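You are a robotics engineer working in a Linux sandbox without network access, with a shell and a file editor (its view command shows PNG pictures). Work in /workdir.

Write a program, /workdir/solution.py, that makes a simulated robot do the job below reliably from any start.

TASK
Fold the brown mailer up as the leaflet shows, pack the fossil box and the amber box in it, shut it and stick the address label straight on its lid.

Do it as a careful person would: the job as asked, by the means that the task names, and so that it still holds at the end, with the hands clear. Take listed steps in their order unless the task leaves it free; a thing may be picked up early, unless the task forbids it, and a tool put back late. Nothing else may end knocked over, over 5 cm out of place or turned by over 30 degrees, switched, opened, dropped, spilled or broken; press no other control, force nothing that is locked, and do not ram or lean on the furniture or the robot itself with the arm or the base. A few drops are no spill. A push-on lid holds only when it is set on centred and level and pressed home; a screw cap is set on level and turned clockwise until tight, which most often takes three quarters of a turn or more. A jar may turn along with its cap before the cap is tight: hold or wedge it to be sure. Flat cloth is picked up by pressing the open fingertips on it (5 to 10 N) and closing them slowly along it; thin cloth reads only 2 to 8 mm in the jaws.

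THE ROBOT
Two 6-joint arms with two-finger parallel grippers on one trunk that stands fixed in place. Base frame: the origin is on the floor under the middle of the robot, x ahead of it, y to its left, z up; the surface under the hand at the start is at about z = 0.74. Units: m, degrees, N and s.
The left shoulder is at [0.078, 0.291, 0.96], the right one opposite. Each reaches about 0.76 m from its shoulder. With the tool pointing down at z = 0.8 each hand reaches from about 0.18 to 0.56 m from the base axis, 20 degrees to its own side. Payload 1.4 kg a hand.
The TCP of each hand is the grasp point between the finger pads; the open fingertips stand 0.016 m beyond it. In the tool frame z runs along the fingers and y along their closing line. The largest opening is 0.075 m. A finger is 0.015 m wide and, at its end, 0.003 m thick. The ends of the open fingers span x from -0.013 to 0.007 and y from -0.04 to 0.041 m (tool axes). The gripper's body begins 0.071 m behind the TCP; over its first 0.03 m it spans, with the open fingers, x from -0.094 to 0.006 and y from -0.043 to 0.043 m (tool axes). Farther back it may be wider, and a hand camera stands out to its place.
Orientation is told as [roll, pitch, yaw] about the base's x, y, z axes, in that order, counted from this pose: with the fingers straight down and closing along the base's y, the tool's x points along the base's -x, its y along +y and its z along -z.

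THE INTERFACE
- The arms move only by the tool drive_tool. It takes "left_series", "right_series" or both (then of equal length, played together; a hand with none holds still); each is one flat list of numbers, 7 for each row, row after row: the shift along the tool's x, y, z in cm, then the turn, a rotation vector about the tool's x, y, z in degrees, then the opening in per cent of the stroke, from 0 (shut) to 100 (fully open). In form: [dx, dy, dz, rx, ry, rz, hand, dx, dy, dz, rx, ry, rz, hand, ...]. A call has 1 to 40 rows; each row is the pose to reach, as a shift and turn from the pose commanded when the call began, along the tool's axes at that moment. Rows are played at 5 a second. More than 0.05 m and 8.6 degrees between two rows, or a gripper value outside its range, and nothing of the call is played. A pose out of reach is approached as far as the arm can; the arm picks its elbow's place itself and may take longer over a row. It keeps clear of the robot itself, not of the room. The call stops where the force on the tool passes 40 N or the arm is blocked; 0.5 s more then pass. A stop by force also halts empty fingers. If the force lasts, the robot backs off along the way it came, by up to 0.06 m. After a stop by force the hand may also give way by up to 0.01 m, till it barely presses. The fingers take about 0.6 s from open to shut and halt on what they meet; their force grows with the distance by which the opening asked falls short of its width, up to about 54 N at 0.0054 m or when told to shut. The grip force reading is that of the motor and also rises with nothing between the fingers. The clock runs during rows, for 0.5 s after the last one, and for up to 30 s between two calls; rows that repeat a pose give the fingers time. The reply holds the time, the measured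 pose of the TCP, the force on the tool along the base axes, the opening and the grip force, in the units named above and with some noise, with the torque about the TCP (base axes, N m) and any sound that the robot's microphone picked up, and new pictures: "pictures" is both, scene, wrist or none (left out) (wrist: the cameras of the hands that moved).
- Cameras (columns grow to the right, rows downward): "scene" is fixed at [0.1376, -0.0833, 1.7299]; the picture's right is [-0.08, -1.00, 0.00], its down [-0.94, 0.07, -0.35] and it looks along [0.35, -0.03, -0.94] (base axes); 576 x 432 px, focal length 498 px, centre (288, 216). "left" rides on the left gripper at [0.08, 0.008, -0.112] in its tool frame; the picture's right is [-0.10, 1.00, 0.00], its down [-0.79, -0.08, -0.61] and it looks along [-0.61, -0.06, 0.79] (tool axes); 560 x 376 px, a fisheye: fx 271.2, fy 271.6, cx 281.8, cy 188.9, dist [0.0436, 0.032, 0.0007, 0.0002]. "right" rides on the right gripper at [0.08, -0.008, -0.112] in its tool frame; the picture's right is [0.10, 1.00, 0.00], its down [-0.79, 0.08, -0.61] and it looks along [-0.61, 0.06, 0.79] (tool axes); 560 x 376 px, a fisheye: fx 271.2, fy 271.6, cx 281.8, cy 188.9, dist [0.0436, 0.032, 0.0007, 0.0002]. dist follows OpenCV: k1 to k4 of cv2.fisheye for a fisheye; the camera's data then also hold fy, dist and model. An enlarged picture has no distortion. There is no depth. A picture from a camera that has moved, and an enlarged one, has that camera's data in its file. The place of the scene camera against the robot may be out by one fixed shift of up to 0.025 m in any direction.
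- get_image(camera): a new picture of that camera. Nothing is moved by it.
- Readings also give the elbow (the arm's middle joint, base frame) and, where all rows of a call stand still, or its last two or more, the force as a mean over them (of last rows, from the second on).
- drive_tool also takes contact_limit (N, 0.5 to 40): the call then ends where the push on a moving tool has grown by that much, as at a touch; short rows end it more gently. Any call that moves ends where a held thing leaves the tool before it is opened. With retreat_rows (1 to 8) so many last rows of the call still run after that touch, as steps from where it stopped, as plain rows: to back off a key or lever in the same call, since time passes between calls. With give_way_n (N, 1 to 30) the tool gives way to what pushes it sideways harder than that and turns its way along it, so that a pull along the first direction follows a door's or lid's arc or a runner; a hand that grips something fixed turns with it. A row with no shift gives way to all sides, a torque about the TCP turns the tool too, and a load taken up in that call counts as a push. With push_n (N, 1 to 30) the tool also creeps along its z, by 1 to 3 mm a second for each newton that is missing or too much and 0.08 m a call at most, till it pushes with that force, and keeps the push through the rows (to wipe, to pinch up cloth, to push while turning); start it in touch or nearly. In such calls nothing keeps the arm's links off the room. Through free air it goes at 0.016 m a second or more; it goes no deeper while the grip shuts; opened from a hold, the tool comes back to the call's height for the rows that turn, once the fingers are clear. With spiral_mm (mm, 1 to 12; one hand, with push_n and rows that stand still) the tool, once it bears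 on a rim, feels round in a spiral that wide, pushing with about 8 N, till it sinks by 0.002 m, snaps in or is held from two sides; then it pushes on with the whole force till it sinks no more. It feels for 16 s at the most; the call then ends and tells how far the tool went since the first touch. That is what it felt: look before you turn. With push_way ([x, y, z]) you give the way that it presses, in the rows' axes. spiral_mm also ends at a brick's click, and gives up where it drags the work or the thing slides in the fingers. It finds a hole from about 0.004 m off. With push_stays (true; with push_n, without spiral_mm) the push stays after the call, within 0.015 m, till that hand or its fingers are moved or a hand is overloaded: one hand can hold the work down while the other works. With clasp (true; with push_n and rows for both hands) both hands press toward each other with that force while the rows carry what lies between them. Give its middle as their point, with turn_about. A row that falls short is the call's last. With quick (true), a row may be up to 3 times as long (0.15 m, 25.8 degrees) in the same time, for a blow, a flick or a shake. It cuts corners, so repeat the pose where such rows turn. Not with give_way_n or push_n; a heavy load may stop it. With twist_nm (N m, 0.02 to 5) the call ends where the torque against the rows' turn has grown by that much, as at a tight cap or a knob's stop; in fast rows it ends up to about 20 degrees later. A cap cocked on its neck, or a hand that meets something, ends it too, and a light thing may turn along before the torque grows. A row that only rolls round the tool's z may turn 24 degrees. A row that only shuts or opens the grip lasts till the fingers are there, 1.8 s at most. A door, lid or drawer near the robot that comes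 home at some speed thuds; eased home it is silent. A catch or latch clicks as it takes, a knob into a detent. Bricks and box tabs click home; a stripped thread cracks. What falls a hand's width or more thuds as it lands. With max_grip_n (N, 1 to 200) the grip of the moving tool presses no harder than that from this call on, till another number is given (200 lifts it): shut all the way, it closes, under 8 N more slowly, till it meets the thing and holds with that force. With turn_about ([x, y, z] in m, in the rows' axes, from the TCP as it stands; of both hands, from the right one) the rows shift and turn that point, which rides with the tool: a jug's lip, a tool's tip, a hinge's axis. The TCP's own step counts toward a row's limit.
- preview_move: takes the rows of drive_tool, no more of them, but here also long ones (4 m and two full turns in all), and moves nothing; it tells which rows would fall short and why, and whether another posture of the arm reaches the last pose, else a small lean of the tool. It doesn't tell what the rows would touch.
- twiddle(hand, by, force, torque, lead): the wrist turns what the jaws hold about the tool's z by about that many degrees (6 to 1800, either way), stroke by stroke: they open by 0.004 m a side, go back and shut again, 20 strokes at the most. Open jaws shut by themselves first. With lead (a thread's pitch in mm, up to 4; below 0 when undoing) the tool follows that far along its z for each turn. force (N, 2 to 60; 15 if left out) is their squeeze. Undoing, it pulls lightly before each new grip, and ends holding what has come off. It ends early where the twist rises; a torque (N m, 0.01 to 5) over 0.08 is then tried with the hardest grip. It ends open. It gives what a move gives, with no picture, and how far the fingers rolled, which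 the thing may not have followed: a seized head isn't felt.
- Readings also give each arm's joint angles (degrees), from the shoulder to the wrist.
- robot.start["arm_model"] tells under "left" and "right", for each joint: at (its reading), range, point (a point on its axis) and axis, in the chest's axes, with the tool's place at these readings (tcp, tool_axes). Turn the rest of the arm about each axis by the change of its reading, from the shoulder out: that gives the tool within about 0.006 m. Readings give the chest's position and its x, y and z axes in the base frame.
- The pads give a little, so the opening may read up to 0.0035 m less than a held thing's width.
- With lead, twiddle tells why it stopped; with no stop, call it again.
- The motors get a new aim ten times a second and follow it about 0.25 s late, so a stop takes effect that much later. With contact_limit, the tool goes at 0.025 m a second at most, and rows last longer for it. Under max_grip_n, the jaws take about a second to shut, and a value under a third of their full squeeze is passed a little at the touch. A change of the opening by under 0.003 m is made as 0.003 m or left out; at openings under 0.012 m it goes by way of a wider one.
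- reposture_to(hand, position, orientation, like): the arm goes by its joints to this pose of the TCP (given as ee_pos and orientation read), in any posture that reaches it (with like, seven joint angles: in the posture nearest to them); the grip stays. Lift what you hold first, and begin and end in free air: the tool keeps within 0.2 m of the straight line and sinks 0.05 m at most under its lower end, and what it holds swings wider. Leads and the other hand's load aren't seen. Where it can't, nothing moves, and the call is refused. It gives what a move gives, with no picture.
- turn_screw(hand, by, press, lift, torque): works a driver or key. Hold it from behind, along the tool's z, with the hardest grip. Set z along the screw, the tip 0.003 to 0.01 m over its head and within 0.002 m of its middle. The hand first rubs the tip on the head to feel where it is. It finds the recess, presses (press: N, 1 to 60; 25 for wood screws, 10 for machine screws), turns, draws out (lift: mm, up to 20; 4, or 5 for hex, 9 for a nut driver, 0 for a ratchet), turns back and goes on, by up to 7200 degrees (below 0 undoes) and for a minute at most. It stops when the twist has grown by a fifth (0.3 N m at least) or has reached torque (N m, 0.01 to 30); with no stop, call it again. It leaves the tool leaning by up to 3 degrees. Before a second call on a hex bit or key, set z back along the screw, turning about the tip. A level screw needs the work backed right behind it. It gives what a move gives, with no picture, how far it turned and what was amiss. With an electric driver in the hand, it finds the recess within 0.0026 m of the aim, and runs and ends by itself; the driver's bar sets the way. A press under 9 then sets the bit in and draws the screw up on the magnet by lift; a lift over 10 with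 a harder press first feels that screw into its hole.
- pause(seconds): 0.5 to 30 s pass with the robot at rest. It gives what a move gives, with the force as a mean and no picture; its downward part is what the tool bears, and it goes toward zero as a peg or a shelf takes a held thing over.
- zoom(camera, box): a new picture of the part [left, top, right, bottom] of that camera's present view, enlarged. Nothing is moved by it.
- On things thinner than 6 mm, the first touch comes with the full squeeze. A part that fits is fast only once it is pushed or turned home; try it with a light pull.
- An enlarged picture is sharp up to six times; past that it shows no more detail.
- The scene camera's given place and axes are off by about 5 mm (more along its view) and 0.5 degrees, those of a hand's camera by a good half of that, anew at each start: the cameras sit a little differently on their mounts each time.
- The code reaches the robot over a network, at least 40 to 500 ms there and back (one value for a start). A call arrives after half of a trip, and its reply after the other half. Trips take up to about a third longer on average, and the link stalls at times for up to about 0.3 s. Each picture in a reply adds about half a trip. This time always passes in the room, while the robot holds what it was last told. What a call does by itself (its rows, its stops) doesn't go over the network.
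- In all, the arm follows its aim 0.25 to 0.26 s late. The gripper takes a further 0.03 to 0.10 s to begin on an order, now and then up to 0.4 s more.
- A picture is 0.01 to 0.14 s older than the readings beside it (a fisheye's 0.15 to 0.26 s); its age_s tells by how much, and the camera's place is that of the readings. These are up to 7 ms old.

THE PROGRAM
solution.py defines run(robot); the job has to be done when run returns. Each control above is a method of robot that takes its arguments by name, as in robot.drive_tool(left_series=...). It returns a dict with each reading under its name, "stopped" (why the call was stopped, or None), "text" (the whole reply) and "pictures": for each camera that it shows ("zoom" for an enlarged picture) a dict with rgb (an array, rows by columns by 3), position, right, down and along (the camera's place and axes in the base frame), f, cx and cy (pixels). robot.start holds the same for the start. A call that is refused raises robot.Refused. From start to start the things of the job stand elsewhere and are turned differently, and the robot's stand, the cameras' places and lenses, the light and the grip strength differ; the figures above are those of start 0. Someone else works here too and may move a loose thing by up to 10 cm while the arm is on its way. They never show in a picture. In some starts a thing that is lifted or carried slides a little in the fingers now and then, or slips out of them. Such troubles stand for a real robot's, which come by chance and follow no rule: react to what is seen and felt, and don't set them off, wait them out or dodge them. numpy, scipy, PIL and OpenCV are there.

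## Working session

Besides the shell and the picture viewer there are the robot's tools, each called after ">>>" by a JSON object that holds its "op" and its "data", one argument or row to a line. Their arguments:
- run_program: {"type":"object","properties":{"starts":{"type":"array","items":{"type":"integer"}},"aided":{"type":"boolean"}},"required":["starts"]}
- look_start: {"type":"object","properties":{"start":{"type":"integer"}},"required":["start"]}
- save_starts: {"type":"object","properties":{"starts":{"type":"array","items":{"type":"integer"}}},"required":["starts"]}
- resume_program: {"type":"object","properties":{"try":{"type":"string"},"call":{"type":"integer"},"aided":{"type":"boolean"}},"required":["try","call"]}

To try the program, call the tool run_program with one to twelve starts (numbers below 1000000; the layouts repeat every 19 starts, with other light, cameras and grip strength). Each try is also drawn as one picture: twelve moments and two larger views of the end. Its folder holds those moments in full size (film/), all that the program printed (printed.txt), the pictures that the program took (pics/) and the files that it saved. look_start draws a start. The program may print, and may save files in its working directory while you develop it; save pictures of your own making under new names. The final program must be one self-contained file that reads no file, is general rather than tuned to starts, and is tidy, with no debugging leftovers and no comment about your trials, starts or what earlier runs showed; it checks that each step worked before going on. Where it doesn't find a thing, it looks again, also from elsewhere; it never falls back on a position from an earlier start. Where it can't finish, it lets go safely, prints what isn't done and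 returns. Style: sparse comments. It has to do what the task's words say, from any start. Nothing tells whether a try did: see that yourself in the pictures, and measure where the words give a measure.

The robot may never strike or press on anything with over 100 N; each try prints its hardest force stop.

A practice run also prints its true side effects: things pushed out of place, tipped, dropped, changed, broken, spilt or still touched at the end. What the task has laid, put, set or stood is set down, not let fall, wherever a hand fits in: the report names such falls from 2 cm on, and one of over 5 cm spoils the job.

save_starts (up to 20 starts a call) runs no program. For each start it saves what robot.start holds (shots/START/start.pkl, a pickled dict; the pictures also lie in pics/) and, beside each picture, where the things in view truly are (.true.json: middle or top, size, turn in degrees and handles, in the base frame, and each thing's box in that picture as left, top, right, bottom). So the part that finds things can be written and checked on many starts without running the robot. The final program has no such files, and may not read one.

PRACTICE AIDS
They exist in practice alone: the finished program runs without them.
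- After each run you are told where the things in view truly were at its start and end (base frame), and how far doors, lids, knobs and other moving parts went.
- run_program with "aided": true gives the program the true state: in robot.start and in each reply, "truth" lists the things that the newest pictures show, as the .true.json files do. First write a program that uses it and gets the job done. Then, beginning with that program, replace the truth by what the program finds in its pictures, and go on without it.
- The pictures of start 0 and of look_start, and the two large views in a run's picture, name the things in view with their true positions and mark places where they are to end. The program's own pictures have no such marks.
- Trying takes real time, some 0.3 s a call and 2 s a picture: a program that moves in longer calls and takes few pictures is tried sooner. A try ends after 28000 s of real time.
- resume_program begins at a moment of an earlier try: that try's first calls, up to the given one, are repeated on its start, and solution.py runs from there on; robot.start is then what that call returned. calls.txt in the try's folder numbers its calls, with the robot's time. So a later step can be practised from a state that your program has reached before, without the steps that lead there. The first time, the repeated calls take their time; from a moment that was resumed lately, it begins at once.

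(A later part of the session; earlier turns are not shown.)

```bash
cd /workdir && ls && cat mk.sh && cat vis.py
```

```text
core.py
dev.py
flt.sh
job.py
log.txt
mk.sh
mont.py
old
pics
runs
shots
show.sh
solution.py
start0
sum.sh
tmp
vis.py
# mk.sh UNTIL [RUN STAGE] ; env PICS="'a','b'" takes wrist pictures in those functions
cat vis.py core.py job.py dev.py > solution.py
echo "Dev.until=$1;Dev.pics=[$PICS]" >> solution.py
if [ -n "$2" ]; then echo "Dev.ck='$(base64 -w0 runs/$2_*/ck_$3.pkl)'" >> solution.py; ls -d runs/$2_*; grep "CHECKPOINT $3 " runs/$2_*/log.txt; fi
import re
from contextlib import suppress
from copy import copy
from functools import partial
from itertools import product
import cv2
import numpy as np
from scipy.spatial.transform import Rotation as Rot
rad=np.radians
def Rv(v): return Rot.from_rotvec(v).as_matrix()
def rv(R): return Rot.from_matrix(R).as_rotvec()
def Rx(a): return Rv([rad(a),0,0])
def Ry(a): return Rv([0,rad(a),0])
def Rz(a): return Rv([0,0,rad(a)])
UP=np.array([0,0,1.])
def unit(v): return v/np.linalg.norm(v,axis=-1,keepdims=True)
def frame(R=np.eye(3),p=(0,0,0)):
    T=np.eye(4);T[:3,:3]=R;T[:3,3]=p;return T
def app(T,P): return np.asarray(P,float)@T[:3,:3].T+T[:3,3]
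inv=np.linalg.inv;norm=np.linalg.norm
CARD=2.8
def _panels():
    def sym(h): return h+[(x,-y) for x,y in h[::-1]]
    notch=[(-112.6+10*np.sin(a),10*np.cos(a)) for a in rad([0,30,60,85])]
    ear=[(56,82.4),(56.4,128.4),(60,132.2),(94.8,132.2),(108.5,107),(110.2,82.4)]
    wing=[(115.5,74.7),(116.5,82),(120,90),(126,98),(135,106.5),(146,114.5),(158.8,122.2),(192.4,122.2),(208.5,74.7)]
    P={'base':(None,0,0,sym([(-54,85.6),(54,85.6)])),
       'front':('base',0,-54,sym([(-54,82.4),(-112.6,82.4)]+notch)),
       'back':('base',0,54,sym([(54,82.4),(112.9,82.4)])),
       'lid':('back',0,112.9,sym([(112.9,74.7),(216,74.7)])),
       'tuck':('lid',0,216,sym([(216,69.3),(250,69.3),(258,66.5),(265,60),(268.4,50)]))}
    for s,k in((1,'L'),(-1,'R')):
        m=lambda pts,sx=1:[(sx*x,s*y) for x,y in pts]
        tab=lambda c:[(c+9.5,207.2),(c+8,209.8),(c-8,209.8),(c-9.5,207.2)]
        P['earF'+k]=('front',1,s*82.4,m(ear,-1));P['earB'+k]=('back',1,s*82.4,m(ear))
        P['wing'+k]=('lid',1,s*74.7,m(wing))
        P['outer'+k]=('base',1,s*85.6,m([(-54,85.6),(-55,90),(-55,144.7),(55,144.7),(55,90),(54,85.6)]))
        P['top'+k]=('outer'+k,1,s*144.7,m([(-51,144.7),(51,144.7),(51,151.5),(-51,151.5)]))
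        P['inner'+k]=('top'+k,1,s*151.5,m([(-51,151.5),(51,151.5),(48,207.2)]+tab(28)+tab(-28)+[(-48,207.2)]))
    return P
PANELS=_panels(); NAMES=list(PANELS)
SLOTS=[[(x+a*11.1,y+b*2.15) for a,b in((-1,-1),(1,-1),(1,1),(-1,1))] for x in(-28.2,28.2) for y in(-78.7,78.7)]
MAP=np.full((1700,1800),-1,np.int16)
def _cell(P): return (np.asarray(P)[...,:2]+[130,225])*4
for i,n in enumerate(NAMES): cv2.fillPoly(MAP,[np.round((_cell(PANELS[n][3])[:,::-1]-.5)*16).astype('i4')],i,shift=4)
for sl in SLOTS: cv2.fillPoly(MAP,[np.round((_cell(sl)[:,::-1]-.5)*16).astype('i4')],-1,shift=4)
def panel_at(P):
    c=np.clip(np.nan_to_num(_cell(P)),0,[1699,1799]).astype(int); return MAP[c[...,0],c[...,1]]
def fold(ang):
    T={}
    for n,(par,ax,at,_) in PANELS.items():
        if par is None: T[n]=np.eye(4);continue
        a=rad(ang.get(n,0))*np.sign(at); c,s=np.cos(a),np.sin(a)
        R=np.eye(3);R[ax,ax]=R[2,2]=c;R[2,ax]=s;R[ax,2]=-s
        p=np.array([0,0,CARD/2]);p[ax]=at
        T[n]=T[par]@frame(R,p-R@p)
    return T
def _edges(step=2.5):
    E=[]
    for i,poly in [(i,PANELS[n][3]) for i,n in enumerate(NAMES)]+[(0,s) for s in SLOTS]:
        poly=np.array(poly,float)
        for a,b in zip(poly,np.roll(poly,-1,0)):
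            L=np.linalg.norm(b-a);k=int(round(L/step))
            for t in(np.arange(k)+.5)/max(k,1):
                p=a+(b-a)*t;d=(b-a)/L;n=np.array([d[1],-d[0]])
                if panel_at(p+n*.8)==i:n=-n
                E.append([i,*p,*n,panel_at(p+n*.8),panel_at(p+n*3.2)])
    return np.array(E)
EDGES=_edges()
def cast(T,eye,dirs,skip=None):
    best=np.full(dirs.shape[:-1],np.inf);who=np.full(best.shape,-1)
    for i,n in enumerate(NAMES):
        Ti=inv(T[n]);o=app(Ti,eye);d=dirs@Ti[:3,:3].T
        t=(CARD/2-o[2])/np.where(abs(d[...,2])<1e-9,1e-9,d[...,2])
        ok=(t>0)&(t<best)&(panel_at(o+t[...,None]*d)==i)
        if skip is not None: ok&=skip!=i
        best=np.where(ok,t,best);who[ok]=i
    return best,who
class Cam:
    def __init__(s,c):
        U,_,V=np.linalg.svd(np.c_[c['right'],c['down'],c['along']])
        s.T=frame(U@V,np.array(c['position'])*1000);s.rgb=c['rgb'];s.raw=c
        s.f=np.array([c['f'],c.get('fy',c['f'])]);s.c=np.array([c['cx'],c['cy']])-.5
        s.k=c.get('dist') if c.get('model')=='fisheye' else None
        L=np.log(cv2.GaussianBlur(s.rgb.astype('f4'),(0,0),.7)+4)
        s.feat=np.dstack([L[...,0]-L[...,2],L.mean(2),L[...,0]-L[...,1]])
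        s.grain=np.median(abs(s.feat[2:,:,0]-s.feat[:-2,:,0])*np.exp(s.feat[1:-1,:,1]))
    def evidence(s,a,b,inner,outer,on_card):
        """How much the step from a to b looks like the card's edge."""
        tint=b[...,0]-a[...,0];light=abs(b[...,1]-a[...,1]);noise=s.grain*np.exp(-np.maximum(a[...,1],b[...,1]))
        g=np.where(on_card,light/.1,np.maximum(tint-1.5*noise,0)/.05+light/.25)-noise/.1
        return g*(inner[...,0]>s.card-.16)*((outer[...,0]>s.card-.16)|(outer[...,1]>inner[...,1]+.3))
    def px(s,P):
        xy=P[...,:2];z=P[...,2:]
        if s.k is None: return s.c+s.f*xy/np.maximum(z,1e-3)
        r=np.linalg.norm(xy,axis=-1,keepdims=True)+1e-9;t=np.arctan2(r,z);u=t*t;k=s.k
        return s.c+s.f*xy/r*t*(1+u*(k[0]+u*(k[1]+u*(k[2]+u*k[3]))))
    def ray(s,uv):
        m=(np.asarray(uv,float)-s.c)/s.f
        if s.k is None: return unit(np.concatenate([m,np.ones_like(m[...,:1])],-1))
        r=np.linalg.norm(m,axis=-1,keepdims=True)+1e-9;t=r.copy();k=s.k
        for _ in range(8):u=t*t;t=r/(1+u*(k[0]+u*(k[1]+u*(k[2]+u*k[3]))))
        return np.concatenate([m/r*np.sin(t),np.cos(t)],-1)
    def sample(s,uv,img=None):
        uv=np.clip(uv,-1e4,1e4).astype('f4')
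        return cv2.remap(s.feat if img is None else img,uv[...,0],uv[...,1],cv2.INTER_LINEAR,borderMode=cv2.BORDER_REPLICATE)
    def inside(s,uv,m=2):
        h,w=s.rgb.shape[:2];return (uv[...,0]>m)&(uv[...,0]<w-1-m)&(uv[...,1]>m)&(uv[...,1]<h-1-m)
def twist(x): return frame(Rv(x[3:6]/200),x[:3])
def dot(a,b): return (a*b).sum(-1,keepdims=True)
HINGES=NAMES[1:]
PARENT=[-1]+[NAMES.index(PANELS[n][0]) for n in HINGES]
def _line(i): return [i]+_line(PARENT[i]) if i>0 else []
OWNER=EDGES[:,0].astype(int);SLOT=(abs(EDGES[:,1])<45)&(abs(abs(EDGES[:,2])-78.7)<3)
CARRIED=np.array([[j in _line(i) for j in range(1,len(NAMES))] for i in OWNER])
CREASE=np.array([i if k>=0 and PARENT[i]==k else k if k>0 and PARENT[k]==i else 0 for i,k in EDGES[:,[0,5]].astype(int)])
class Outline:
    """The mailer's visible edges in one picture; y = camera twist (6) and crease angles."""
    def __init__(s,cam,C0,y,use=True):
        C=twist(y)@C0;eye=inv(C)[:3,3];T=fold(dict(zip(HINGES,y[6:])));TT=np.array([T[n] for n in NAMES]);A=TT[OWNER];up=A[:,:3,2]
        P=A[:,:3,0]*EDGES[:,1:2]+A[:,:3,1]*EDGES[:,2:3]+up*CARD/2+A[:,:3,3];n=A[:,:3,0]*EDGES[:,3:4]+A[:,:3,1]*EDGES[:,4:5]
        view=unit(eye-P);facing=np.sign(dot(view,up));bend=np.clip(np.r_[0,y[6:]][CREASE],0,110)[:,None]
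        hollow=(bend>20)&(facing>0);side=np.where((dot(view,n)>0)&~hollow&~SLOT[:,None],-facing,facing)
        P=P+CARD/2*(side*up-hollow*n*np.tan(rad(bend/2)));t=np.cross(n,up);out=np.cross(t,view)
        ok=use&(norm(out,axis=1)>.3)&cam.inside(cam.px(app(C,P)),6)&(app(C,P)[:,2]>20)&((CREASE==0)|(bend[:,0]>20))
        out=unit(out)*np.sign(dot(out,n+side*up*~hollow));i=np.flatnonzero(ok)
        i=i[np.diff(np.cumsum(np.minimum(norm(cam.px(app(C,P[i]+t[i]*2.5))-cam.px(app(C,P[i])),axis=1)/6,1))//1,prepend=0)>0];dist=norm(P[i]-eye,axis=1)
        depth,who=cast(T,eye,np.stack([P[i],P[i]+out[i]*2.5])-eye,np.stack([OWNER[i],0*i-1]))
        level=(abs(dot(TT[who[1],:3,2],up[i]))[:,0]>.9)&((depth[1]-1)*dist<15)
        keep=(depth[0]>1-3/dist)&((who[1]<0)|~level|SLOT[i]);i=i[keep];s.on_card=(who[1][keep]>=0)|SLOT[i];s.weight=np.where(s.on_card&~SLOT[i],.6,1);s.i=i;s.cam=cam
        Pc=app(C,P[i]);s.uv=cam.px(Pc);s.t=unit(cam.px(app(C,P[i]+t[i]*.5))-s.uv);s.n=s.t[:,::-1]*[1,-1]
        s.n*=np.sign(dot(cam.px(app(C,P[i]+out[i]*.5))-s.uv,s.n));s.P=P[i];s.Pc=Pc;s.C=C;s.T=T
    def jacobian(s,n=None):
        G=np.hstack([dot(s.cam.px(s.Pc+e*.01)-s.uv,s.n if n is None else n)/.01 for e in np.eye(3)]);cols=[]
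        for name in HINGES:
            _,ax,at,_=PANELS[name];pivot=np.array([0,0,CARD/2]);pivot[ax]=at
            axis=s.T[name][:3,1-ax]*np.sign(at)*(2*ax-1)*rad(1)
            cols.append(dot(G@s.C[:3,:3],np.cross(axis,s.P-app(s.T[name],pivot))))
        return np.hstack([G,np.cross(s.Pc,G)/200,np.hstack(cols)*CARRIED[s.i]])
    def match(s,w):
        """Offset of the best edge within w pixels, its strength, and whether the spot is in view."""
        d=np.arange(-w-3,w+3.1,.5);line=s.uv[:,None]+s.n[:,None]*d[:,None]
        f=np.mean([s.cam.sample(line+s.t[:,None]*a) for a in(-2,0,2)],0)
        g=s.cam.evidence(f[:,4:-8],f[:,8:-4],f[:,:-12],f[:,12:],s.on_card[:,None]);d=d[6:-6]
        k=(np.minimum(g,1+g/4)*np.exp(-.5*(d/w)**2)).argmax(1);r=np.arange(len(k));m=np.clip(k,1,len(d)-2)
        a,b,c=g[r,m-1],g[r,m],g[r,m+1]
        return d[m]+.5*np.clip(.5*(a-c)/np.minimum(a-2*b+c,-1e-6),-1,1),b*(k==m),f[:,0,0]>s.cam.card-.18
    def score(s,w):
        if len(s.i)==0:return 0
        off,g,seen=s.match(w);hit=np.clip(2*g-.6,0,1)*np.exp(-.5*(off/w)**2)
        return ((1.3*hit-.3)*s.weight*seen).sum()
def refine(outline,y,y0,W0,widths):
    for w in widths:
        o=outline(y)
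        if len(o.i)<10:return y,0*W0,0,0
        off,g,seen=o.match(w);J=o.jacobian()[g>.5];off=off[g>.5];dy=0*y;sg=max(.5,w/5)
        for _ in range(4):
            r=J@dy-off;W=1/(1+(r/sg)**2)**2/(3*sg)**2;H=J.T@(J*W[:,None])
            dy=dy-np.linalg.solve(H+W0,J.T@(W*r)+W0@(y+dy-y0))
        y=y+dy
    hits=(abs(r)<1).sum();return y,H,hits,hits/max(np.sum(seen),1)
RNG=np.random.default_rng(0)
def edge_distances(cam):
    """Distance to the nearest edge of card, for each of 12 directions."""
    h,w=cam.rgb.shape[:2];uv=np.dstack(np.meshgrid(np.arange(w),np.arange(h))).astype('f4');G=[]
    N=np.array([[np.cos(a),np.sin(a)] for a in rad(np.arange(0,360,30))],'f4')
    for n in N[:6]:
        f=np.mean([cam.sample(uv+n[::-1]*np.float32([a,-a])) for a in(-2,0,2)],0);f=[cam.sample(uv+n*k,f) for k in(-1,1,-3,3)]
        G.append([cam.evidence(*f,False),cam.evidence(f[1],f[0],f[3],f[2],False)])
    G=np.concatenate(np.swapaxes(G,0,1));top=G.max(0)*.85
    return np.array([cv2.distanceTransform((~((g>.6)&(g>top)&(g>=cam.sample(uv+n,g))&(g>=cam.sample(uv-n,g)))).astype('u1'),cv2.DIST_L2,3) for g,n in zip(G,N)])
def search(o,D,y0,S,count=2500):
    """A few good poses within the prior, by annealed sampling."""
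    Ju,Jv=(o.jacobian(e) for e in np.eye(2));layer=np.round(np.arctan2(o.n[:,1],o.n[:,0])/rad(30)).astype(int)%12
    L=np.linalg.cholesky(S);Ju,Jv=(Ju@L).astype('f4'),(Jv@L).astype('f4');H=(Ju.T@Ju+Jv.T@Jv)/len(Ju);e,V=np.linalg.eigh(H)
    Z=RNG.standard_normal((count,len(y0))).astype('f4')
    for s in np.geomspace(np.clip(e.sum()**.5/2,3,12),1.5,7):
        u=np.clip(o.uv[:,0]+Z@Ju.T+.5,0,D.shape[2]-1).astype(int);v=np.clip(o.uv[:,1]+Z@Jv.T+.5,0,D.shape[1]-1).astype(int)
        best=Z[np.argsort((Z*Z).sum(1)/2-1/(1+(D[layer,v,u]/s)**2)@o.weight)[:count//25]]
        Z=np.repeat(best,25,0);Z+=RNG.standard_normal(Z.shape)*np.minimum(.5,.5*s/np.sqrt(abs(e)+1e-9))*RNG.random((count,1))@V.T
    return y0+best[[0,1,5,20]]@L.T
def fit_mailer(cam,C0,y0,S):
    W0=inv(S);sd=np.sqrt(np.diag(S));cost=lambda y:(y-y0)@W0@(y-y0)/2
    o=Outline(cam,C0,y0)
    if len(o.i)<10:return y0,0*W0,0,0
    inner=cam.sample((o.uv-o.n*12)[None])[0,:,0];inner=inner[inner>.2]
    if len(inner)<10:return y0,0*W0,0,0
    cam.card=np.percentile(inner,35);firm=~(CARRIED&(sd[6:]>4)).any(1);o=Outline(cam,C0,y0,firm)
    starts=[y0]
    if len(o.i)>10:starts+=list(search(o,edge_distances(cam),y0,S))
    y=max((refine(lambda y:Outline(cam,C0,y,firm),np.where(sd>4*np.r_[[99]*6,[1]*16],y0,y),y0,W0,(6,4,3))[0] for y in starts),key=lambda y:Outline(cam,C0,y,firm).score(2)-cost(y))
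    for j in np.flatnonzero(sd[6:]>4):
        reach=abs(Outline(cam,C0,y).jacobian()[:,6+j]);step=np.clip(5/max(np.percentile(reach,97),.1),1,3)
        tries=[y+np.eye(len(y))[6+j]*(a-y[6+j]) for a in np.arange(max(-8,y0[6+j]-3*sd[6+j]),min(175,y0[6+j]+3*sd[6+j]),step)]
        y=max(tries,key=lambda y:Outline(cam,C0,y).score(4)-cost(y))
    return refine(lambda y:Outline(cam,C0,y),y,y0,W0,(5,3,2,2))
def densify(P,step):
    P=np.asarray(P,float);d=np.r_[0,np.cumsum(np.linalg.norm(np.diff(P,axis=0),axis=1))]
    return np.array([np.interp(np.arange(0,d[-1],step),d,c) for c in P.T]).T
FINGER_OUTLINE=densify([(-22.5,0,-1),(-17.2,0,5.6),(-13.6,0,9.8),(-9,0,14.4),(-6,0,16.2),(2.5,0,16.4),(4,1.2,16),(4,2.1,15.5),(4,5.7,-4)],1)
def camera_place(cam,mount,width):
    rows,rhs=[],[]
    for side in(-1,1):
        at=lambda P:cam.px(app(inv(mount),(np.array(P)+[0,width/2,0])*[1,side,1]))
        uv=at(FINGER_OUTLINE);t=unit(np.gradient(uv,axis=0));n=np.c_[t[:,1],-t[:,0]]*side;shift=np.zeros(2)
        for reach,step in((50,2),(3,.25)):
            g=np.arange(-reach,reach+.1,step);S=shift+np.stack(np.meshgrid(g,g),-1).reshape(-1,1,2)
            d=cam.sample(uv+S+n*step/2+n)[...,0]-cam.sample(uv+S-n*step/2-n)[...,0]
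            score=np.tanh(d/.3).mean(1);shift=S[score.argmax(),0]
        d=mount[:3,:3]@cam.ray(at([4,1.2,16])+shift);A=np.eye(3)-np.outer(d,d)
        rows.append(A);rhs.append(A@[4,side*(width/2+1.2),16])
    A,y=np.vstack(rows),np.concatenate(rhs);o=np.linalg.lstsq(A,y,rcond=None)[0]
    return o,np.abs(A@o-y).max(),score.max()
TABLE=740
FOSSIL,AMBER,LABEL='fossil box','amber box','address label'
SIZE={FOSSIL:(70,50,17),AMBER:(66,46,17),LABEL:(75,70,0)};FOOT={FOSSIL:745,AMBER:745,LABEL:815}
def ramp(v,a,b): return np.clip((v-a)/(b-a),0,1)
def rectangle(length,width,x=0): return np.array([(x+a*length/2,b*width/2) for a,b in((-1,-1),(1,-1),(1,1),(-1,1))])
def wood(feat): return np.median(feat[(feat[...,0]>.3)&(feat[...,1]>3.5)],0)
def likeness(feat,name,table):
    tint,light,red=np.moveaxis(feat,-1,0);grey=ramp(tint,table[0]*.75,table[0]*.45)
    if name==FOSSIL:return ramp(tint,-.08,-.3)*ramp(light,table[1]-1.6,table[1]-1.2)
    if name==AMBER:return ramp(red,table[2]+.05,table[2]+.17)*ramp(tint,table[0],table[0]+.2)
    return grey*(2*ramp(light,table[1]-.5,table[1]+.1)-1)
class Block:
    """The silhouette of a box or the label in one picture; y = camera twist (6) and the edges' bloom."""
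    def __init__(s,cam,C0,y,name):
        C=twist(y)@C0;length,width,height=SIZE[name];s.cam=cam
        corners=app(C,[(*p,z) for p in rectangle(length,width) for z in(0,height)])
        hull=corners[cv2.convexHull((corners[:,:2]/np.maximum(corners[:,2:],1)).astype('f4'),returnPoints=False)[:,0]];Pc,t=[],[]
        for a,b in zip(hull,np.roll(hull,-1,0)):
            k=int(norm(cam.px(a)-cam.px(b))/4);Pc+=[a+(b-a)*(j+1)/(k+1) for j in range(k)];t+=[unit(b-a)]*k
        Pc,t=np.reshape(Pc,(-1,3)),np.reshape(t,(-1,3));s.i=np.flatnonzero(cam.inside(cam.px(Pc),6));s.Pc=Pc[s.i];s.uv=cam.px(s.Pc)
        s.t=unit(cam.px(s.Pc+t[s.i]*.5)-s.uv);s.n=s.t[:,::-1]*[1,-1];s.n*=np.sign(dot(s.n,s.uv-cam.px(corners.mean(0))));s.bloom=3*y[6]*s.n
    def jacobian(s):
        G=np.hstack([dot(s.cam.px(s.Pc+e*.01)-s.uv,s.n)/.01 for e in np.eye(3)]);return np.c_[G,np.cross(s.Pc,G)/200,np.full(len(G),3)]
    def step(s,uv,w): return s.cam.sample(uv-s.n*w,s.cam.like)-s.cam.sample(uv+s.n*w,s.cam.like)
    def match(s,w):
        d=np.arange(-w,w+.1,.5);line=s.uv+s.bloom+s.n*d[:,None,None];g=np.mean([s.step(line+s.t*a,k) for a in(-1.5,0,1.5) for k in(1,2)],0)
        k=(g*np.exp(-.3*(d[:,None]/w)**2)).argmax(0);r=np.arange(len(k));m=np.clip(k,1,len(d)-2);a,b,c=g[m-1,r],g[m,r],g[m+1,r]
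        return d[m]+.5*np.clip(.5*(a-c)/np.minimum(a-2*b+c,-1e-6),-1,1),2*b*(k==m),k>=0
def fit_thing(cam,C0,y0,S,name):
    cam.like=likeness(cam.feat,name,wood(cam.feat)).astype('f4');outline=lambda y:Block(cam,C0,y,name);o=outline(y0)
    if len(o.i)<10:return y0,0*S,0,0
    centre=C0[:3,3];J=np.array([cam.px(app(twist(e*.01),centre))-cam.px(centre) for e in np.eye(7)]).T/.01;V=J@S@J.T
    g=np.linspace(-3.5,3.5,45);Z=np.stack(np.meshgrid(g,g),-1).reshape(-1,2);shift=Z@np.linalg.cholesky(V).T
    score=np.mean([o.step(o.uv+shift[:,None],k) for k in(2,4,7)],(0,2))-.01*(Z*Z).sum(1)
    return refine(outline,y0+S@J.T@np.linalg.solve(V,shift[score.argmax()]),y0,inv(S),(9,6,4,3,2))
CELL=3
GRID=np.stack(np.meshgrid(np.arange(0,850,CELL),np.arange(-620,620,CELL),indexing='ij'),-1)
def top_view(cam,C,z):
    uv=cam.px(app(inv(C),np.dstack([GRID,GRID[...,0]*0+z])));return cam.sample(uv),cam.inside(uv)
def paint(polygons,yaw,half):
    mask=np.zeros((2*half+1,2*half+1),'u1')
    for p in polygons:cv2.fillPoly(mask,[np.round((np.array(p)@Rz(yaw)[:2,:2].T/CELL+half)[:,::-1]*16).astype('i4')],1,shift=4)
    return mask
def best_match(template,yaws,allowed):
    """Score, x, y and yaw of the best place for a template, which yields pairs of an image and a mask to average it over."""
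    found=[]
    for yaw in yaws:
        score=sum(cv2.filter2D(image.astype('f4'),-1,mask/mask.sum(),borderType=cv2.BORDER_CONSTANT) for image,mask in template(yaw))*allowed
        found.append((score.max(),*GRID.reshape(-1,2)[score.argmax()],yaw))
    return max(found)
def grown(mask,k): return cv2.dilate(mask,cv2.getStructuringElement(cv2.MORPH_ELLIPSE,(2*k+1,2*k+1)))
def spot_mailer(cam,C,ang,near):
    top,seen=top_view(cam,C,TABLE);table=wood(top[seen]);tint=top[...,0];known=seen&(tint>table[0]*.45)&(tint<table[0]+.3)
    blur=lambda v:cv2.GaussianBlur(v.astype('f4'),(0,0),15);image=np.tanh((blur(tint*known)/(blur(known)+1e-3)-tint)/.06)*known
    T=fold(ang);panels=[app(T[n],[(*p,CARD) for p in PANELS[n][3]]) for n in NAMES];eye=C[:3,3]-[*near,TABLE]
    def template(yaw):
        e=eye@Rz(yaw);mask=paint([(e+(p-e)*e[2]/(e[2]-p[:,2:]))[:,:2] for p in panels],yaw,100)
        return(image,mask&grown(1-mask,5)),(-image,grown(mask,5)-mask)
    return best_match(template,range(-60,61,3),norm(GRID-near,axis=-1)<260)
def spot_board(cam,C):
    top,seen=top_view(cam,C,TABLE);grey=abs(likeness(top,LABEL,wood(top[seen])))**.3*seen
    def template(yaw):
        board=paint([rectangle(40,400,20)],yaw,85);return(grey,board),(-grey,paint([rectangle(70,470,5)],yaw,85)&(1-board))
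    return best_match(template,range(-30,31,3),(GRID[...,0]>450)&(abs(GRID[...,1])<250))
def spot_edge(cam,C):
    top,seen=top_view(cam,C,TABLE);bare=(top[...,0]>wood(top[seen])[0]*.5)&seen
    return GRID[(bare[:,abs(GRID[0,:,1])<200].mean(1)>.6).argmax(),0,0]
def spot_thing(cam,C,name,allowed=1):
    length,width,height=SIZE[name];top,seen=top_view(cam,C,FOOT[name]+height*.7);image=likeness(top,name,wood(top[seen]))*seen
    def template(yaw):
        mask=paint([rectangle(length,width)],yaw,55)
        if name!=LABEL:return(image,mask&grown(1-mask,4)),(-image,grown(mask,5)-mask)
        feeder=paint([rectangle(105,105,45)],yaw,55)|mask
        return(image*.7,mask),(-image*.7,feeder-mask),(-abs(image)*.7,grown(feeder,20)-grown(feeder,9))
    return best_match(template,range(-90,90,5),allowed)
```

```bash
cd /workdir && cat core.py
```

```text
LEFT,RIGHT=1,-1;HAND={LEFT:'left',RIGHT:'right'}
DOWN=np.diag([-1.,1,-1]);JI=[0,1,3,4,5,6]
STIFF=np.array([80,80,80,10,10,10.])
FLEX=rad([.06,.05,.07,.5,.3,.2]);PLAY=rad([-.19,-.05,-.05,0,-.1,-.1]);QMID=np.array([0,.7,1.5,.7,1.57,0])
ARM_SIGMA=np.r_[rad([1.8]*6),rad([.8]*6),FLEX*.7,rad([.3,.25,.25,.4,.35,.35]),[.7]*3,[1.]*3]
SCENE,CREASES,THING,STATES=slice(3,9),slice(69,85),85,88;ARM={LEFT:9,RIGHT:39}
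class Trouble(Exception):
    """A move or a look went wrong."""
class Kin:
    def __init__(s,m):
        chest=np.array([0,0,960.])
        s.at=rad(m['at'])[JI]; s.lim=rad(m['range'])[JI]
        s.pt=np.array(m['point'])[JI]*1000+chest; s.ax=unit(np.array(m['axis'])[JI])
        U,_,V=np.linalg.svd(np.array(m['tool_axes']).T); s.T=frame(U@V,np.array(m['tcp'])*1000+chest)
    def fk(s,q):
        R=np.eye(3);t=np.zeros(3);P=[];A=[]
        for pt,ax,Ri in zip(s.pt,s.ax,Rv(s.ax*(q-s.at)[:,None])):
            P.append(R@pt+t);A.append(R@ax);t=t+R@(pt-Ri@pt);R=R@Ri
        return frame(R,t)@s.T,np.array(P),np.array(A)
    def solve(s,T):
        """Joint angles for tool poses, in closed form."""
        T0,pt,ax=s.fk(rad([0,0,90,0,90,0]));centre=np.array([pt[4,0],*pt[5,1:]]);upper,fore=(pt[2:4]-pt[1:3])[:,::2]@[1,1j]
        w=T[...,:3,:3]@app(inv(T0),centre)+T[...,:3,3]-pt[0];heading=np.arctan2(w[...,1],w[...,0])
        x,z=(Rv(-UP*heading[...,None]).reshape(T[...,:3,:3].shape)@T[...,:3,k,None] for k in(0,2));x,z=x[...,0],z[...,0]
        pitch=np.arctan2(-z[...,2],z[...,0]);down=np.stack([-np.sin(pitch),0*pitch,-np.cos(pitch)],-1)
        d=np.hypot(w[...,0],w[...,1])+1j*w[...,2]-(pt[1]-pt[0])[::2]@[1,1j]-(centre[0]-pt[3,0])*np.exp(-1j*pitch)
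        bend=np.arccos(np.clip((abs(d)**2-abs(upper)**2-abs(fore)**2)/2/abs(upper*fore),-1,1))
        q2=np.angle(upper/d*(1+abs(fore/upper)*np.exp(-1j*bend)));q3=bend-np.angle(upper/fore)
        return np.stack([heading*ax[0,2],q2,q3+np.pi/2,pitch-q2-q3,np.pi/2+np.arcsin(np.clip(z[...,1],-1,1))*ax[4,2],np.arctan2(dot(np.cross(down,x),z),dot(down,x))[...,0]*ax[5,0]],-1)
    def room(s,q):
        """Degrees left to the nearest joint limit or the stretched elbow."""
        return np.degrees(np.minimum(np.minimum(q-s.lim[:,0],s.lim[:,1]-q).min(-1),q[...,2]-rad(31)))
    def ik(s,T,q=None):
        q=s.solve(T) if q is None else q.copy()
        for it in range(60):
            T0,P,A=s.fk(q);J=np.vstack([np.cross(A,T0[:3,3]-P).T,A.T*200])
            e=np.r_[T[:3,3]-T0[:3,3],rv(T[:3,:3]@T0[:3,:3].T)*200]
            if np.abs(e).max()<.01:break
            d=np.linalg.solve(J.T@J+10*np.eye(6),J.T@e); q=np.clip(q+d*min(1,.4/np.abs(d).max()),*s.lim.T);q[2]=max(q[2],.3)
        return q,norm(e)<.5 and s.room(q)>1
    def loads(s,q,p,F):
        T,P,A=s.fk(q);g=np.zeros(6)
        for m,c,k in((1.2,(P[1]+P[2])/2,2),(1,(P[2]+P[3])/2,3),(.45,P[3]*.3+P[4]*.7,4),(.4,P[5],5),(.7,app(T,[-40,0,-90]),6)):
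            g[:k]-=np.cross(A[:k],c-P[:k])[:,2]*m*.0098
        return g,np.cross(A,p-P)@F/1000
def tipoff(g,side): return np.array([-2,side*g/2,16.])
class P:
    """A fingertip's place (side 0: between both), the tool's rotation, the opening, and the force to press with."""
    def __init__(s,p,R,g=0,side=0,F=(0,0,0)): s.p=np.array(p,float);s.R=R;s.g=g;s.side=side;s.F=np.array(F,float)
    def T(s): return frame(s.R,s.p-s.R@tipoff(s.g,s.side))
    def moved(s,M): return P(app(M,s.p),M[:3,:3]@s.R,s.g,s.side,M[:3,:3]@s.F)
    def on(s,side): return s.but(p=app(s.T(),tipoff(s.g,side)),side=side)
    def at(s,T): return s.but(p=app(T,tipoff(s.g,s.side)),R=T[:3,:3])
    def to(s,o,t): return P(s.p+(o.p-s.p)*t,s.R@Rv(rv(s.R.T@o.R)*t),s.g+(o.g-s.g)*t,o.side,s.F+(o.F-s.F)*t)
    def but(s,d=0,**k): return P(**{**vars(s),'p':s.p+d,**k})
    def slack(s): return s.but(F=(0,0,0))
def W(h,p,o,g=0,side=0,F=(0,0,0)):
    """A pose of the left hand with o = yaw, pitch and roll, mirrored for the right one."""
    m=np.array([1,h,1]);return P(m*p,Rz(h*o[0])@Rx(h*o[2])@Ry(-o[1])@DOWN,g,h*side,m*F)
def screws(A,Pt,C): return np.vstack([(np.cross(A,C[:3,3]-Pt)@C[:3,:3]).T,(A@C[:3,:3]).T*200])
def shifts(A,C): return np.vstack([(A@C[:3,:3]).T,np.zeros((3,len(A)))])
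class Arm:
    """One soft arm: where its tool truly is, and what to command for a wanted pose and force."""
    def __init__(s,h,start,x):
        s.name=HAND[h];s.K=Kin(start['arm_model'][s.name]);s.x=x;s.dir=np.zeros(6);s.tau=np.zeros(6);s.read(start)
        s.goal=P([0,0,0],DOWN,min(s.w,75));s.cmd=s.Tr;s.here();s.lag=np.tile(rad([.28,.85,.65,.55,.45,.45]),(2,1))
        s.mount=inv(s.Tr)@Cam(start['pictures'][s.name]).T;s.mount[:3,3]=80,8*h,-112
    def read(s,r):
        s.Tr=frame(Rot.from_euler('xyz',r[s.name+'_orientation'],degrees=True).as_matrix()@DOWN,np.array(r[s.name+'_ee_pos'])*1000)
        s.w=r[s.name+'_gripper_width']*1000;s.q=s.K.ik(s.Tr,rad(r[s.name+'_joint angles'])[JI])[0]
    def slip(s,q):
        """True minus read joint angles, their derivative by the calibration, and the torques of the wanted force."""
        g,t=s.K.loads(q,s.goal.p,s.goal.F);B=np.hstack([np.diag(v) for v in(np.ones(6),q-QMID,g-t,np.ones(6))])
        return B@s.x[:24]+FLEX*(g-t)+PLAY*s.dir,B,t
    def pose(s): return s.K.fk(s.q+s.slip(s.q)[0])
    def here(s): s.qt=s.q+s.slip(s.q)[0];s.goal=s.goal.at(s.pose()[0])
    def force(s):
        T,Pt,A=s.pose();p=s.goal.at(T).p;J=np.cross(A,p-Pt)
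        return s.goal.F+np.linalg.solve(J.T@(J/STIFF[:,None])/1000,s.goal.p-p)
    def camera(s):
        T,Pt,A=s.pose();tip=frame(p=[0,0,16]);C=T@tip@twist(s.x[24:])@inv(tip)@s.mount;R=T[:3,:3]
        return C,np.c_[screws(A,Pt,C)@s.slip(s.q)[1],shifts(R.T,C),screws(R.T,app(T,[0,0,16]),C)/200]
    def aim(s,w):
        q,ok=s.K.ik(w.T(),s.qt);s.goal=w;t=s.slip(q)[2]
        if not ok:raise Trouble(f'a pose is out of the {s.name} arm\'s reach')
        s.dir=np.clip(s.dir+(q-s.qt+.15*(t-s.tau)/STIFF)/rad(.1),-1,1);s.qt=q;s.tau=t
        d,_,t=s.slip(q-s.slip(q)[0]);s.qd=q-d
        return s.K.fk(s.qd+s.dir*np.where(s.dir>0,*s.lag)+t/STIFF)[0]
def named(h,**ang): return {(k if k in PANELS else k+'LR'[h<0]):a for k,a in ang.items()}
def listed(path): return path if isinstance(path,list) else[path]
class Rig:
    """The robot, with one Kalman filter for the mailer, its creases, the thing in view, the scene camera and both arms' errors."""
    def __init__(s,robot):
        s.r=robot;s.x=np.zeros(STATES);s.P=np.diag(np.r_[1,1,1,[14]*3,[1.7]*3,ARM_SIGMA,ARM_SIGMA,[.3]*16,1,1,1]**2)
        s.A={h:Arm(h,robot.start,s.x[k:k+30]) for h,k in ARM.items()};s.eye=Cam(robot.start['pictures']['scene'])
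        s.fixed=set();s.holding={};s.clicks=0;s.obstacles=[];s.edge=0
    @property
    def M(s): return frame(Rv(UP*s.x[2]),[*s.x[:2],TABLE])
    @property
    def ang(s): return dict(zip(HINGES,s.x[CREASES]))
    def angle(s,h,name): return s.ang[name if name in PANELS else name+'LR'[h<0]]
    def place(s,thing): return frame(Rv(UP*s.x[THING+2]),[*s.x[THING:THING+2],FOOT[thing]]) if thing else s.M
    def scene(s): return s.eye.T@twist(s.x[SCENE])
    def now(s,h): return s.A[h].goal.moved(inv(s.M))
    def tip(s,h): a=s.A[h];return app(inv(s.M)@a.pose()[0],tipoff(a.w,a.goal.side))
    def force(s,h): return s.M[:3,:3].T@s.A[h].force()
    def wait(s,seconds): s.r.pause(seconds=seconds)
    def assume(s,k,values,sd):
        k=k+np.arange(len(values));s.x[k]=values;s.P[k]=0;s.P[:,k]=0;s.P[k,k]=np.square(sd)
    def expect(s,sd,h=LEFT,**ang):
        for name,a in named(h,**ang).items():s.assume(CREASES.start+HINGES.index(name),[a],sd)
    def fix(s,h=LEFT,**ang): s.expect(.05,h,**ang);s.fixed=s.fixed|set(named(h,**ang))
    def doubt(s,mm): s.P[:3,:3]+=np.diag([mm,mm,mm/100])**2
    def fit(s,cam,C,Jc,loose,thing):
        """Fits the mailer or a thing to a picture and updates the filter; returns the share of its outline that was found."""
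        O=s.place(thing);k=THING if thing else 0;n=7 if thing else 22;J=np.zeros((n,STATES));y0=np.zeros(n);extra=np.r_[[25.]*6,np.zeros(n-6)]
        J[:6]=Jc;J[:6,k:k+2]=shifts(np.eye(3)[:2],C);J[:6,k+2:k+3]=screws(UP[None],O[:3,3],C)
        if not thing:
            free=np.array([name not in s.fixed for name in HINGES]);J[6:,CREASES]=np.eye(16);y0[6:]=s.x[CREASES];extra[6:]=2*free-.2;s.P[CREASES,CREASES]+=np.diag(free*.3)
        spread=lambda:J@s.P@J.T+np.eye(n)*.25;S=spread()+np.diag(extra)
        y,H,hits,share=fit_thing(cam,inv(C)@O,y0,S,thing) if thing else fit_mailer(cam,inv(C)@O,y0,S)
        if hits<15 or share<.15:return 0
        pull=(H+inv(S))@(y-y0)
        for i in range(8):
            S=spread();dy=np.linalg.solve(H+inv(S),pull)
            if dy[:6]@inv(S[:6,:6])@dy[:6]<9:break
            s.P+=np.diag(loose**2)*1.6**i
        G=s.P@J.T@inv(S);s.x+=G@dy;s.P-=G@(S-inv(H+inv(S)))@G.T;s.P=(s.P+s.P.T)/2
        return share
    def picture(s,camera): return Cam(s.r.get_image(camera=camera)['pictures'][camera])
    def look(s,h,thing=None):
        k=ARM[h];C,Ja=s.A[h].camera();J=np.zeros((6,STATES));J[:,k:k+30]=-Ja;loose=np.zeros(STATES);loose[k:k+30]=ARM_SIGMA*np.repeat([.05,.1,.2,.7,.3],6)
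        return s.fit(s.picture(HAND[h]),C,J,loose,thing)
    def survey(s,thing=None):
        half=np.array([4,3])*(16.25 if thing else 32.5);middle=app(inv(s.scene())@s.place(thing),(0,0,0) if thing else(40,0,30))
        u=np.clip(s.eye.px(middle),half,s.eye.rgb.shape[1::-1]-half);cam=Cam(s.r.zoom(camera='scene',box=np.r_[u-half,u+half].tolist())['pictures']['zoom'])
        C=s.scene()@inv(s.eye.T)@cam.T;J=np.zeros((6,STATES));loose=np.zeros(STATES);k=THING if thing else 0;loose[k:k+3]=1.5,1.5,rad(.7);axes=s.eye.T[:3,:3].T
        J[:,SCENE]=-np.hstack([shifts(axes,C),screws(axes,s.eye.T[:3,3],C)/200]);return s.fit(cam,C,J,loose,thing)
    def check_mount(s,h):
        a=s.A[h];place,error,score=camera_place(Cam(s.r.zoom(camera=a.name,box=[175,70,390,285])['pictures']['zoom']),a.mount,a.w)
        if error<1.5 and score>.25:a.mount[:3,3]=place
    def play(s,rows,**options):
        """Drives rows of (commanded pose, wanted pose) for each hand."""
        while all(rows.values()):
            series={HAND[h]+'_series':[float(v) for T,w in R[:40] for D in[inv(s.A[h].cmd)@T] for v in(*D[:3,3]/10,*np.degrees(rv(D[:3,:3])),np.clip(w.g/.75,0,100))] for h,R in rows.items()}
            reply=s.r.drive_tool(**series,**options);text=reply['text'];s.clicks+=''.join(re.findall('heard:.*',text)).count('click')
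            for a in s.A.values():a.read(reply)
            for h,R in rows.items():
                a=s.A[h];a.cmd,a.goal=R[:40][-1];rows[h]=R[40:]
                if reply['stopped'] or f'{a.name} hand out of reach' in text:a.cmd=a.Tr;a.goal=a.goal.slack();a.here()
                if 'left the tool' in text:
                    k=int(re.search(r'row (\d+)',text)[1])-1;D=inv(a.Tr)@R[k][0]
                    rows[h]=[(a.Tr@frame(Rv(rv(D[:3,:3])*t),D[:3,3]*t),R[k][1]) for t in(1/3,2/3)]+R[k:]
            if 'left the tool' not in text and(reply['stopped'] or 'out of reach' in text):raise Trouble(reply['stopped'] or 'a hand could not get to its pose')
    def go(s,paths,step=30,hold=0,free=0,**options):
        """Moves hands through poses in the mailer's frame; free > 0 says that they end in the air, to learn the joints' lag."""
        paths={h:[w.moved(s.M) for w in listed(path)] for h,path in paths.items()};legs=list(zip(*paths.values()));rows={h:[] for h in paths}
        for k,leg in enumerate(legs):
            pairs=[((rows[h][-1] if k else s.A[h].goal).on(w.side),w) for h,w in zip(paths,leg)]
            n=int(np.ceil(max(max(1,norm(w.p-v.p)/step,np.degrees(norm(rv(v.R.T@w.R)))/5.5,norm(w.F-v.F)/2.5,norm(w.T()[:3,3]-v.T()[:3,3])/32) for v,w in pairs)))
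            last=k==len(legs)-1;times=np.r_[1:n,[n-.35,n-.1] if last and step>10 else[],[n]*(1+hold*last)]/n
            for h,(v,w) in zip(paths,pairs):rows[h]+=[v.to(w,t) for t in times]
        for h in paths:
            a=s.A[h];k=ARM[h]+18+np.arange(6);keep=np.exp(-norm(a.K.solve(rows[h][-1].T())-a.qt)/.6)
            s.x[k]*=keep;s.P[k]*=keep;s.P[:,k]*=keep;s.P[k,k]+=ARM_SIGMA[18:24]**2*(1-keep**2)
        try:
            plans={h:copy(s.A[h]) for h in paths};rows={h:[(plans[h].aim(w),w) for w in R] for h,R in rows.items()}
            for h,plan in plans.items():a=s.A[h];a.dir,a.qt,a.qd,a.tau=plan.dir,plan.qt,plan.qd,plan.tau
            s.play(rows,**options)
        except(Trouble,s.r.Refused) as error:
            for h in paths:s.holding.pop(h,None);s.A[h].qt=s.A[h].K.solve(s.A[h].goal.T())
            raise Trouble(str(error)) from None
        for h in paths:
            a=s.A[h];a.lag+=np.array([a.dir==1,a.dir==-1])*(a.qd-a.q)*a.dir*free
    def move(s,h,path,**options): s.go({h:path},**options)
    def arc(s,h,path):
        """Leads up to a path from above, along a line that is straight in the joints."""
        K=s.A[h].K;path=listed(path);start=s.now(h).slack();up,over=(w.but(UP*max(130-w.p[2],5)) for w in(start,path[0]))
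        q0,q1=(K.solve(w.moved(s.M).T()) for w in(up,over));s.holding.pop(h,None)
        return [start.but(UP*4),up]+[over.at(inv(s.M)@K.fk(q0+(q1-q0)*t)[0]) for t in np.arange(1,6)/6]+[over]+path
    def swing(s,h,path,**options): s.go({h:s.arc(h,path)},**options)
    def aside(s,*hands):
        out={h:W(h,(200,560,950),(30,15,0),40).moved(inv(s.M)) for h in hands or HAND}
        paths={h:s.arc(h,w) for h,w in out.items() if norm(s.now(h).p-w.p)>20}
        if paths:s.go(paths)
class Rehearsal(Rig):
    """Notes the poses that steps would go through, and moves nothing."""
    def __init__(s,b):
        vars(s).update(vars(b),x=b.x.copy(),P=b.P.copy(),A={h:copy(a) for h,a in b.A.items()},holding=dict(b.holding))
        s.poses={h:[b.now(h)]*(h in b.holding) for h in HAND}
    def go(s,paths,**options):
        for h,path in paths.items():s.poses[h]+=listed(path);s.A[h].goal=s.poses[h][-1].moved(s.M)
    def arc(s,h,path): s.holding.pop(h,None);path=listed(path);return [path[0].but(UP*max(130-path[0].p[2],5))]+path
    def tip(s,h): return s.now(h).p
    def force(s,h): return s.now(h).F
    def look(s,*_): return 1
    survey=wait=aside=look
def ring(x,y,z): return densify([(*p,z) for p in((x[0],y[0]),(x[1],y[0]),(x[1],y[1]),(x[0],y[1]),(x[0],y[0]))],22)
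HULL=np.vstack([ring((-94,6),(-43,43),z) for z in(-55,-101)]+[ring((-80,-8),(-36,36),z) for z in(-135,-170)]+[ring((72,98),(-22,22),z) for z in(-100,-128)]+[[(x,y,z) for x,z in((-95,-40),(-60,-28),(4,-25)) for y in(-25,25)]])
def block(O,x,y,z): return inv(O@frame(p=np.mean([x,y,z],1))),np.ptp([x,y,z],axis=1)/2
TRUNK=[block(np.eye(4),(-300,175),(-600,600),(0,860))]+[block(np.eye(4),(-300,190),(h*200,h*400),(0,930)) for h in HAND]
def gap(points,blocks):
    beyond=[abs(app(O,points))-half for O,half in blocks];return np.min([norm(np.maximum(v,0),axis=-1)+np.minimum(v.max(-1),0) for v in beyond],(0,-1))
def ease(b,h,path,blocks=()):
    """How comfortably a hand takes these poses: the least of its clearance and three times its joints' room, 36 at most."""
    K=b.A[h].K;T=np.array([w.moved(b.M).T() for w in path]);points=np.vstack([app(t,HULL) for t in T])
    return min(3*K.room(K.solve(T)).min(),gap(points,[*TRUNK,*blocks]),points[:,2].min()-TABLE,36)
def comfort(b,steps,places):
    """The ease of some steps at each of these places of the mailer, counting what stands around it."""
    trial=Rehearsal(b)
    for step in steps:step(trial)
    M=np.array([frame(Rv(UP*yaw),[x,y,TABLE]) for x,y,yaw in places]);carry=lambda points,M:points@M[:,:3,:3].transpose(0,2,1)+M[:,None,:3,3]
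    T=fold(b.ang);rim=np.vstack([app(T[n],densify([(*p,0) for p in PANELS[n][3]],20)) for n in NAMES]);cloud=[rim]
    worst=np.minimum(places[:,0]-b.edge-70,36)
    for h,poses in trial.poses.items():
        if poses:K=b.A[h].K;worst=np.minimum(worst,3*K.room(K.solve(M[:,None]@np.array([w.T() for w in poses]))).min(1))
        cloud+=[app(w.T(),HULL) for w in poses]+[[w.on(side).p for side in HAND] for w in poses]
    cloud=np.vstack(cloud);cloud=cloud[np.unique(np.round(cloud/12),axis=0,return_index=True)[1]];cloud=cloud[(cloud[:,2]<210)&(norm(cloud[:,:2],axis=1)>110)]
    for i in np.array_split(np.flatnonzero(worst>-20),20):
        worst[i]=np.min([worst[i],gap(carry(cloud,M[i]),b.obstacles)+12,gap(carry(cloud[cloud[:,2]>20],M[i]),TRUNK)],0) if len(i) else[]
    return np.maximum(worst,-30)
def best_place(b,steps,later=()):
    """The worth of the best place of the mailer for some steps, and that place."""
    here=b.x[:3];places=np.array([here]+list(product(range(270,460,12),range(-120,141,20),rad(range(-36,37,6)))));way=norm((places-here)*[1,1,120],axis=1)
    worth=np.minimum(comfort(b,steps,places),27)-way/40-3*(way>0);top=np.argsort(-worth)[:150]
    if later:worth[top]+=.4*np.minimum(comfort(b,later,places[top]),24)
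    k=top[worth[top].argmax()];return worth[k],places[k]
```

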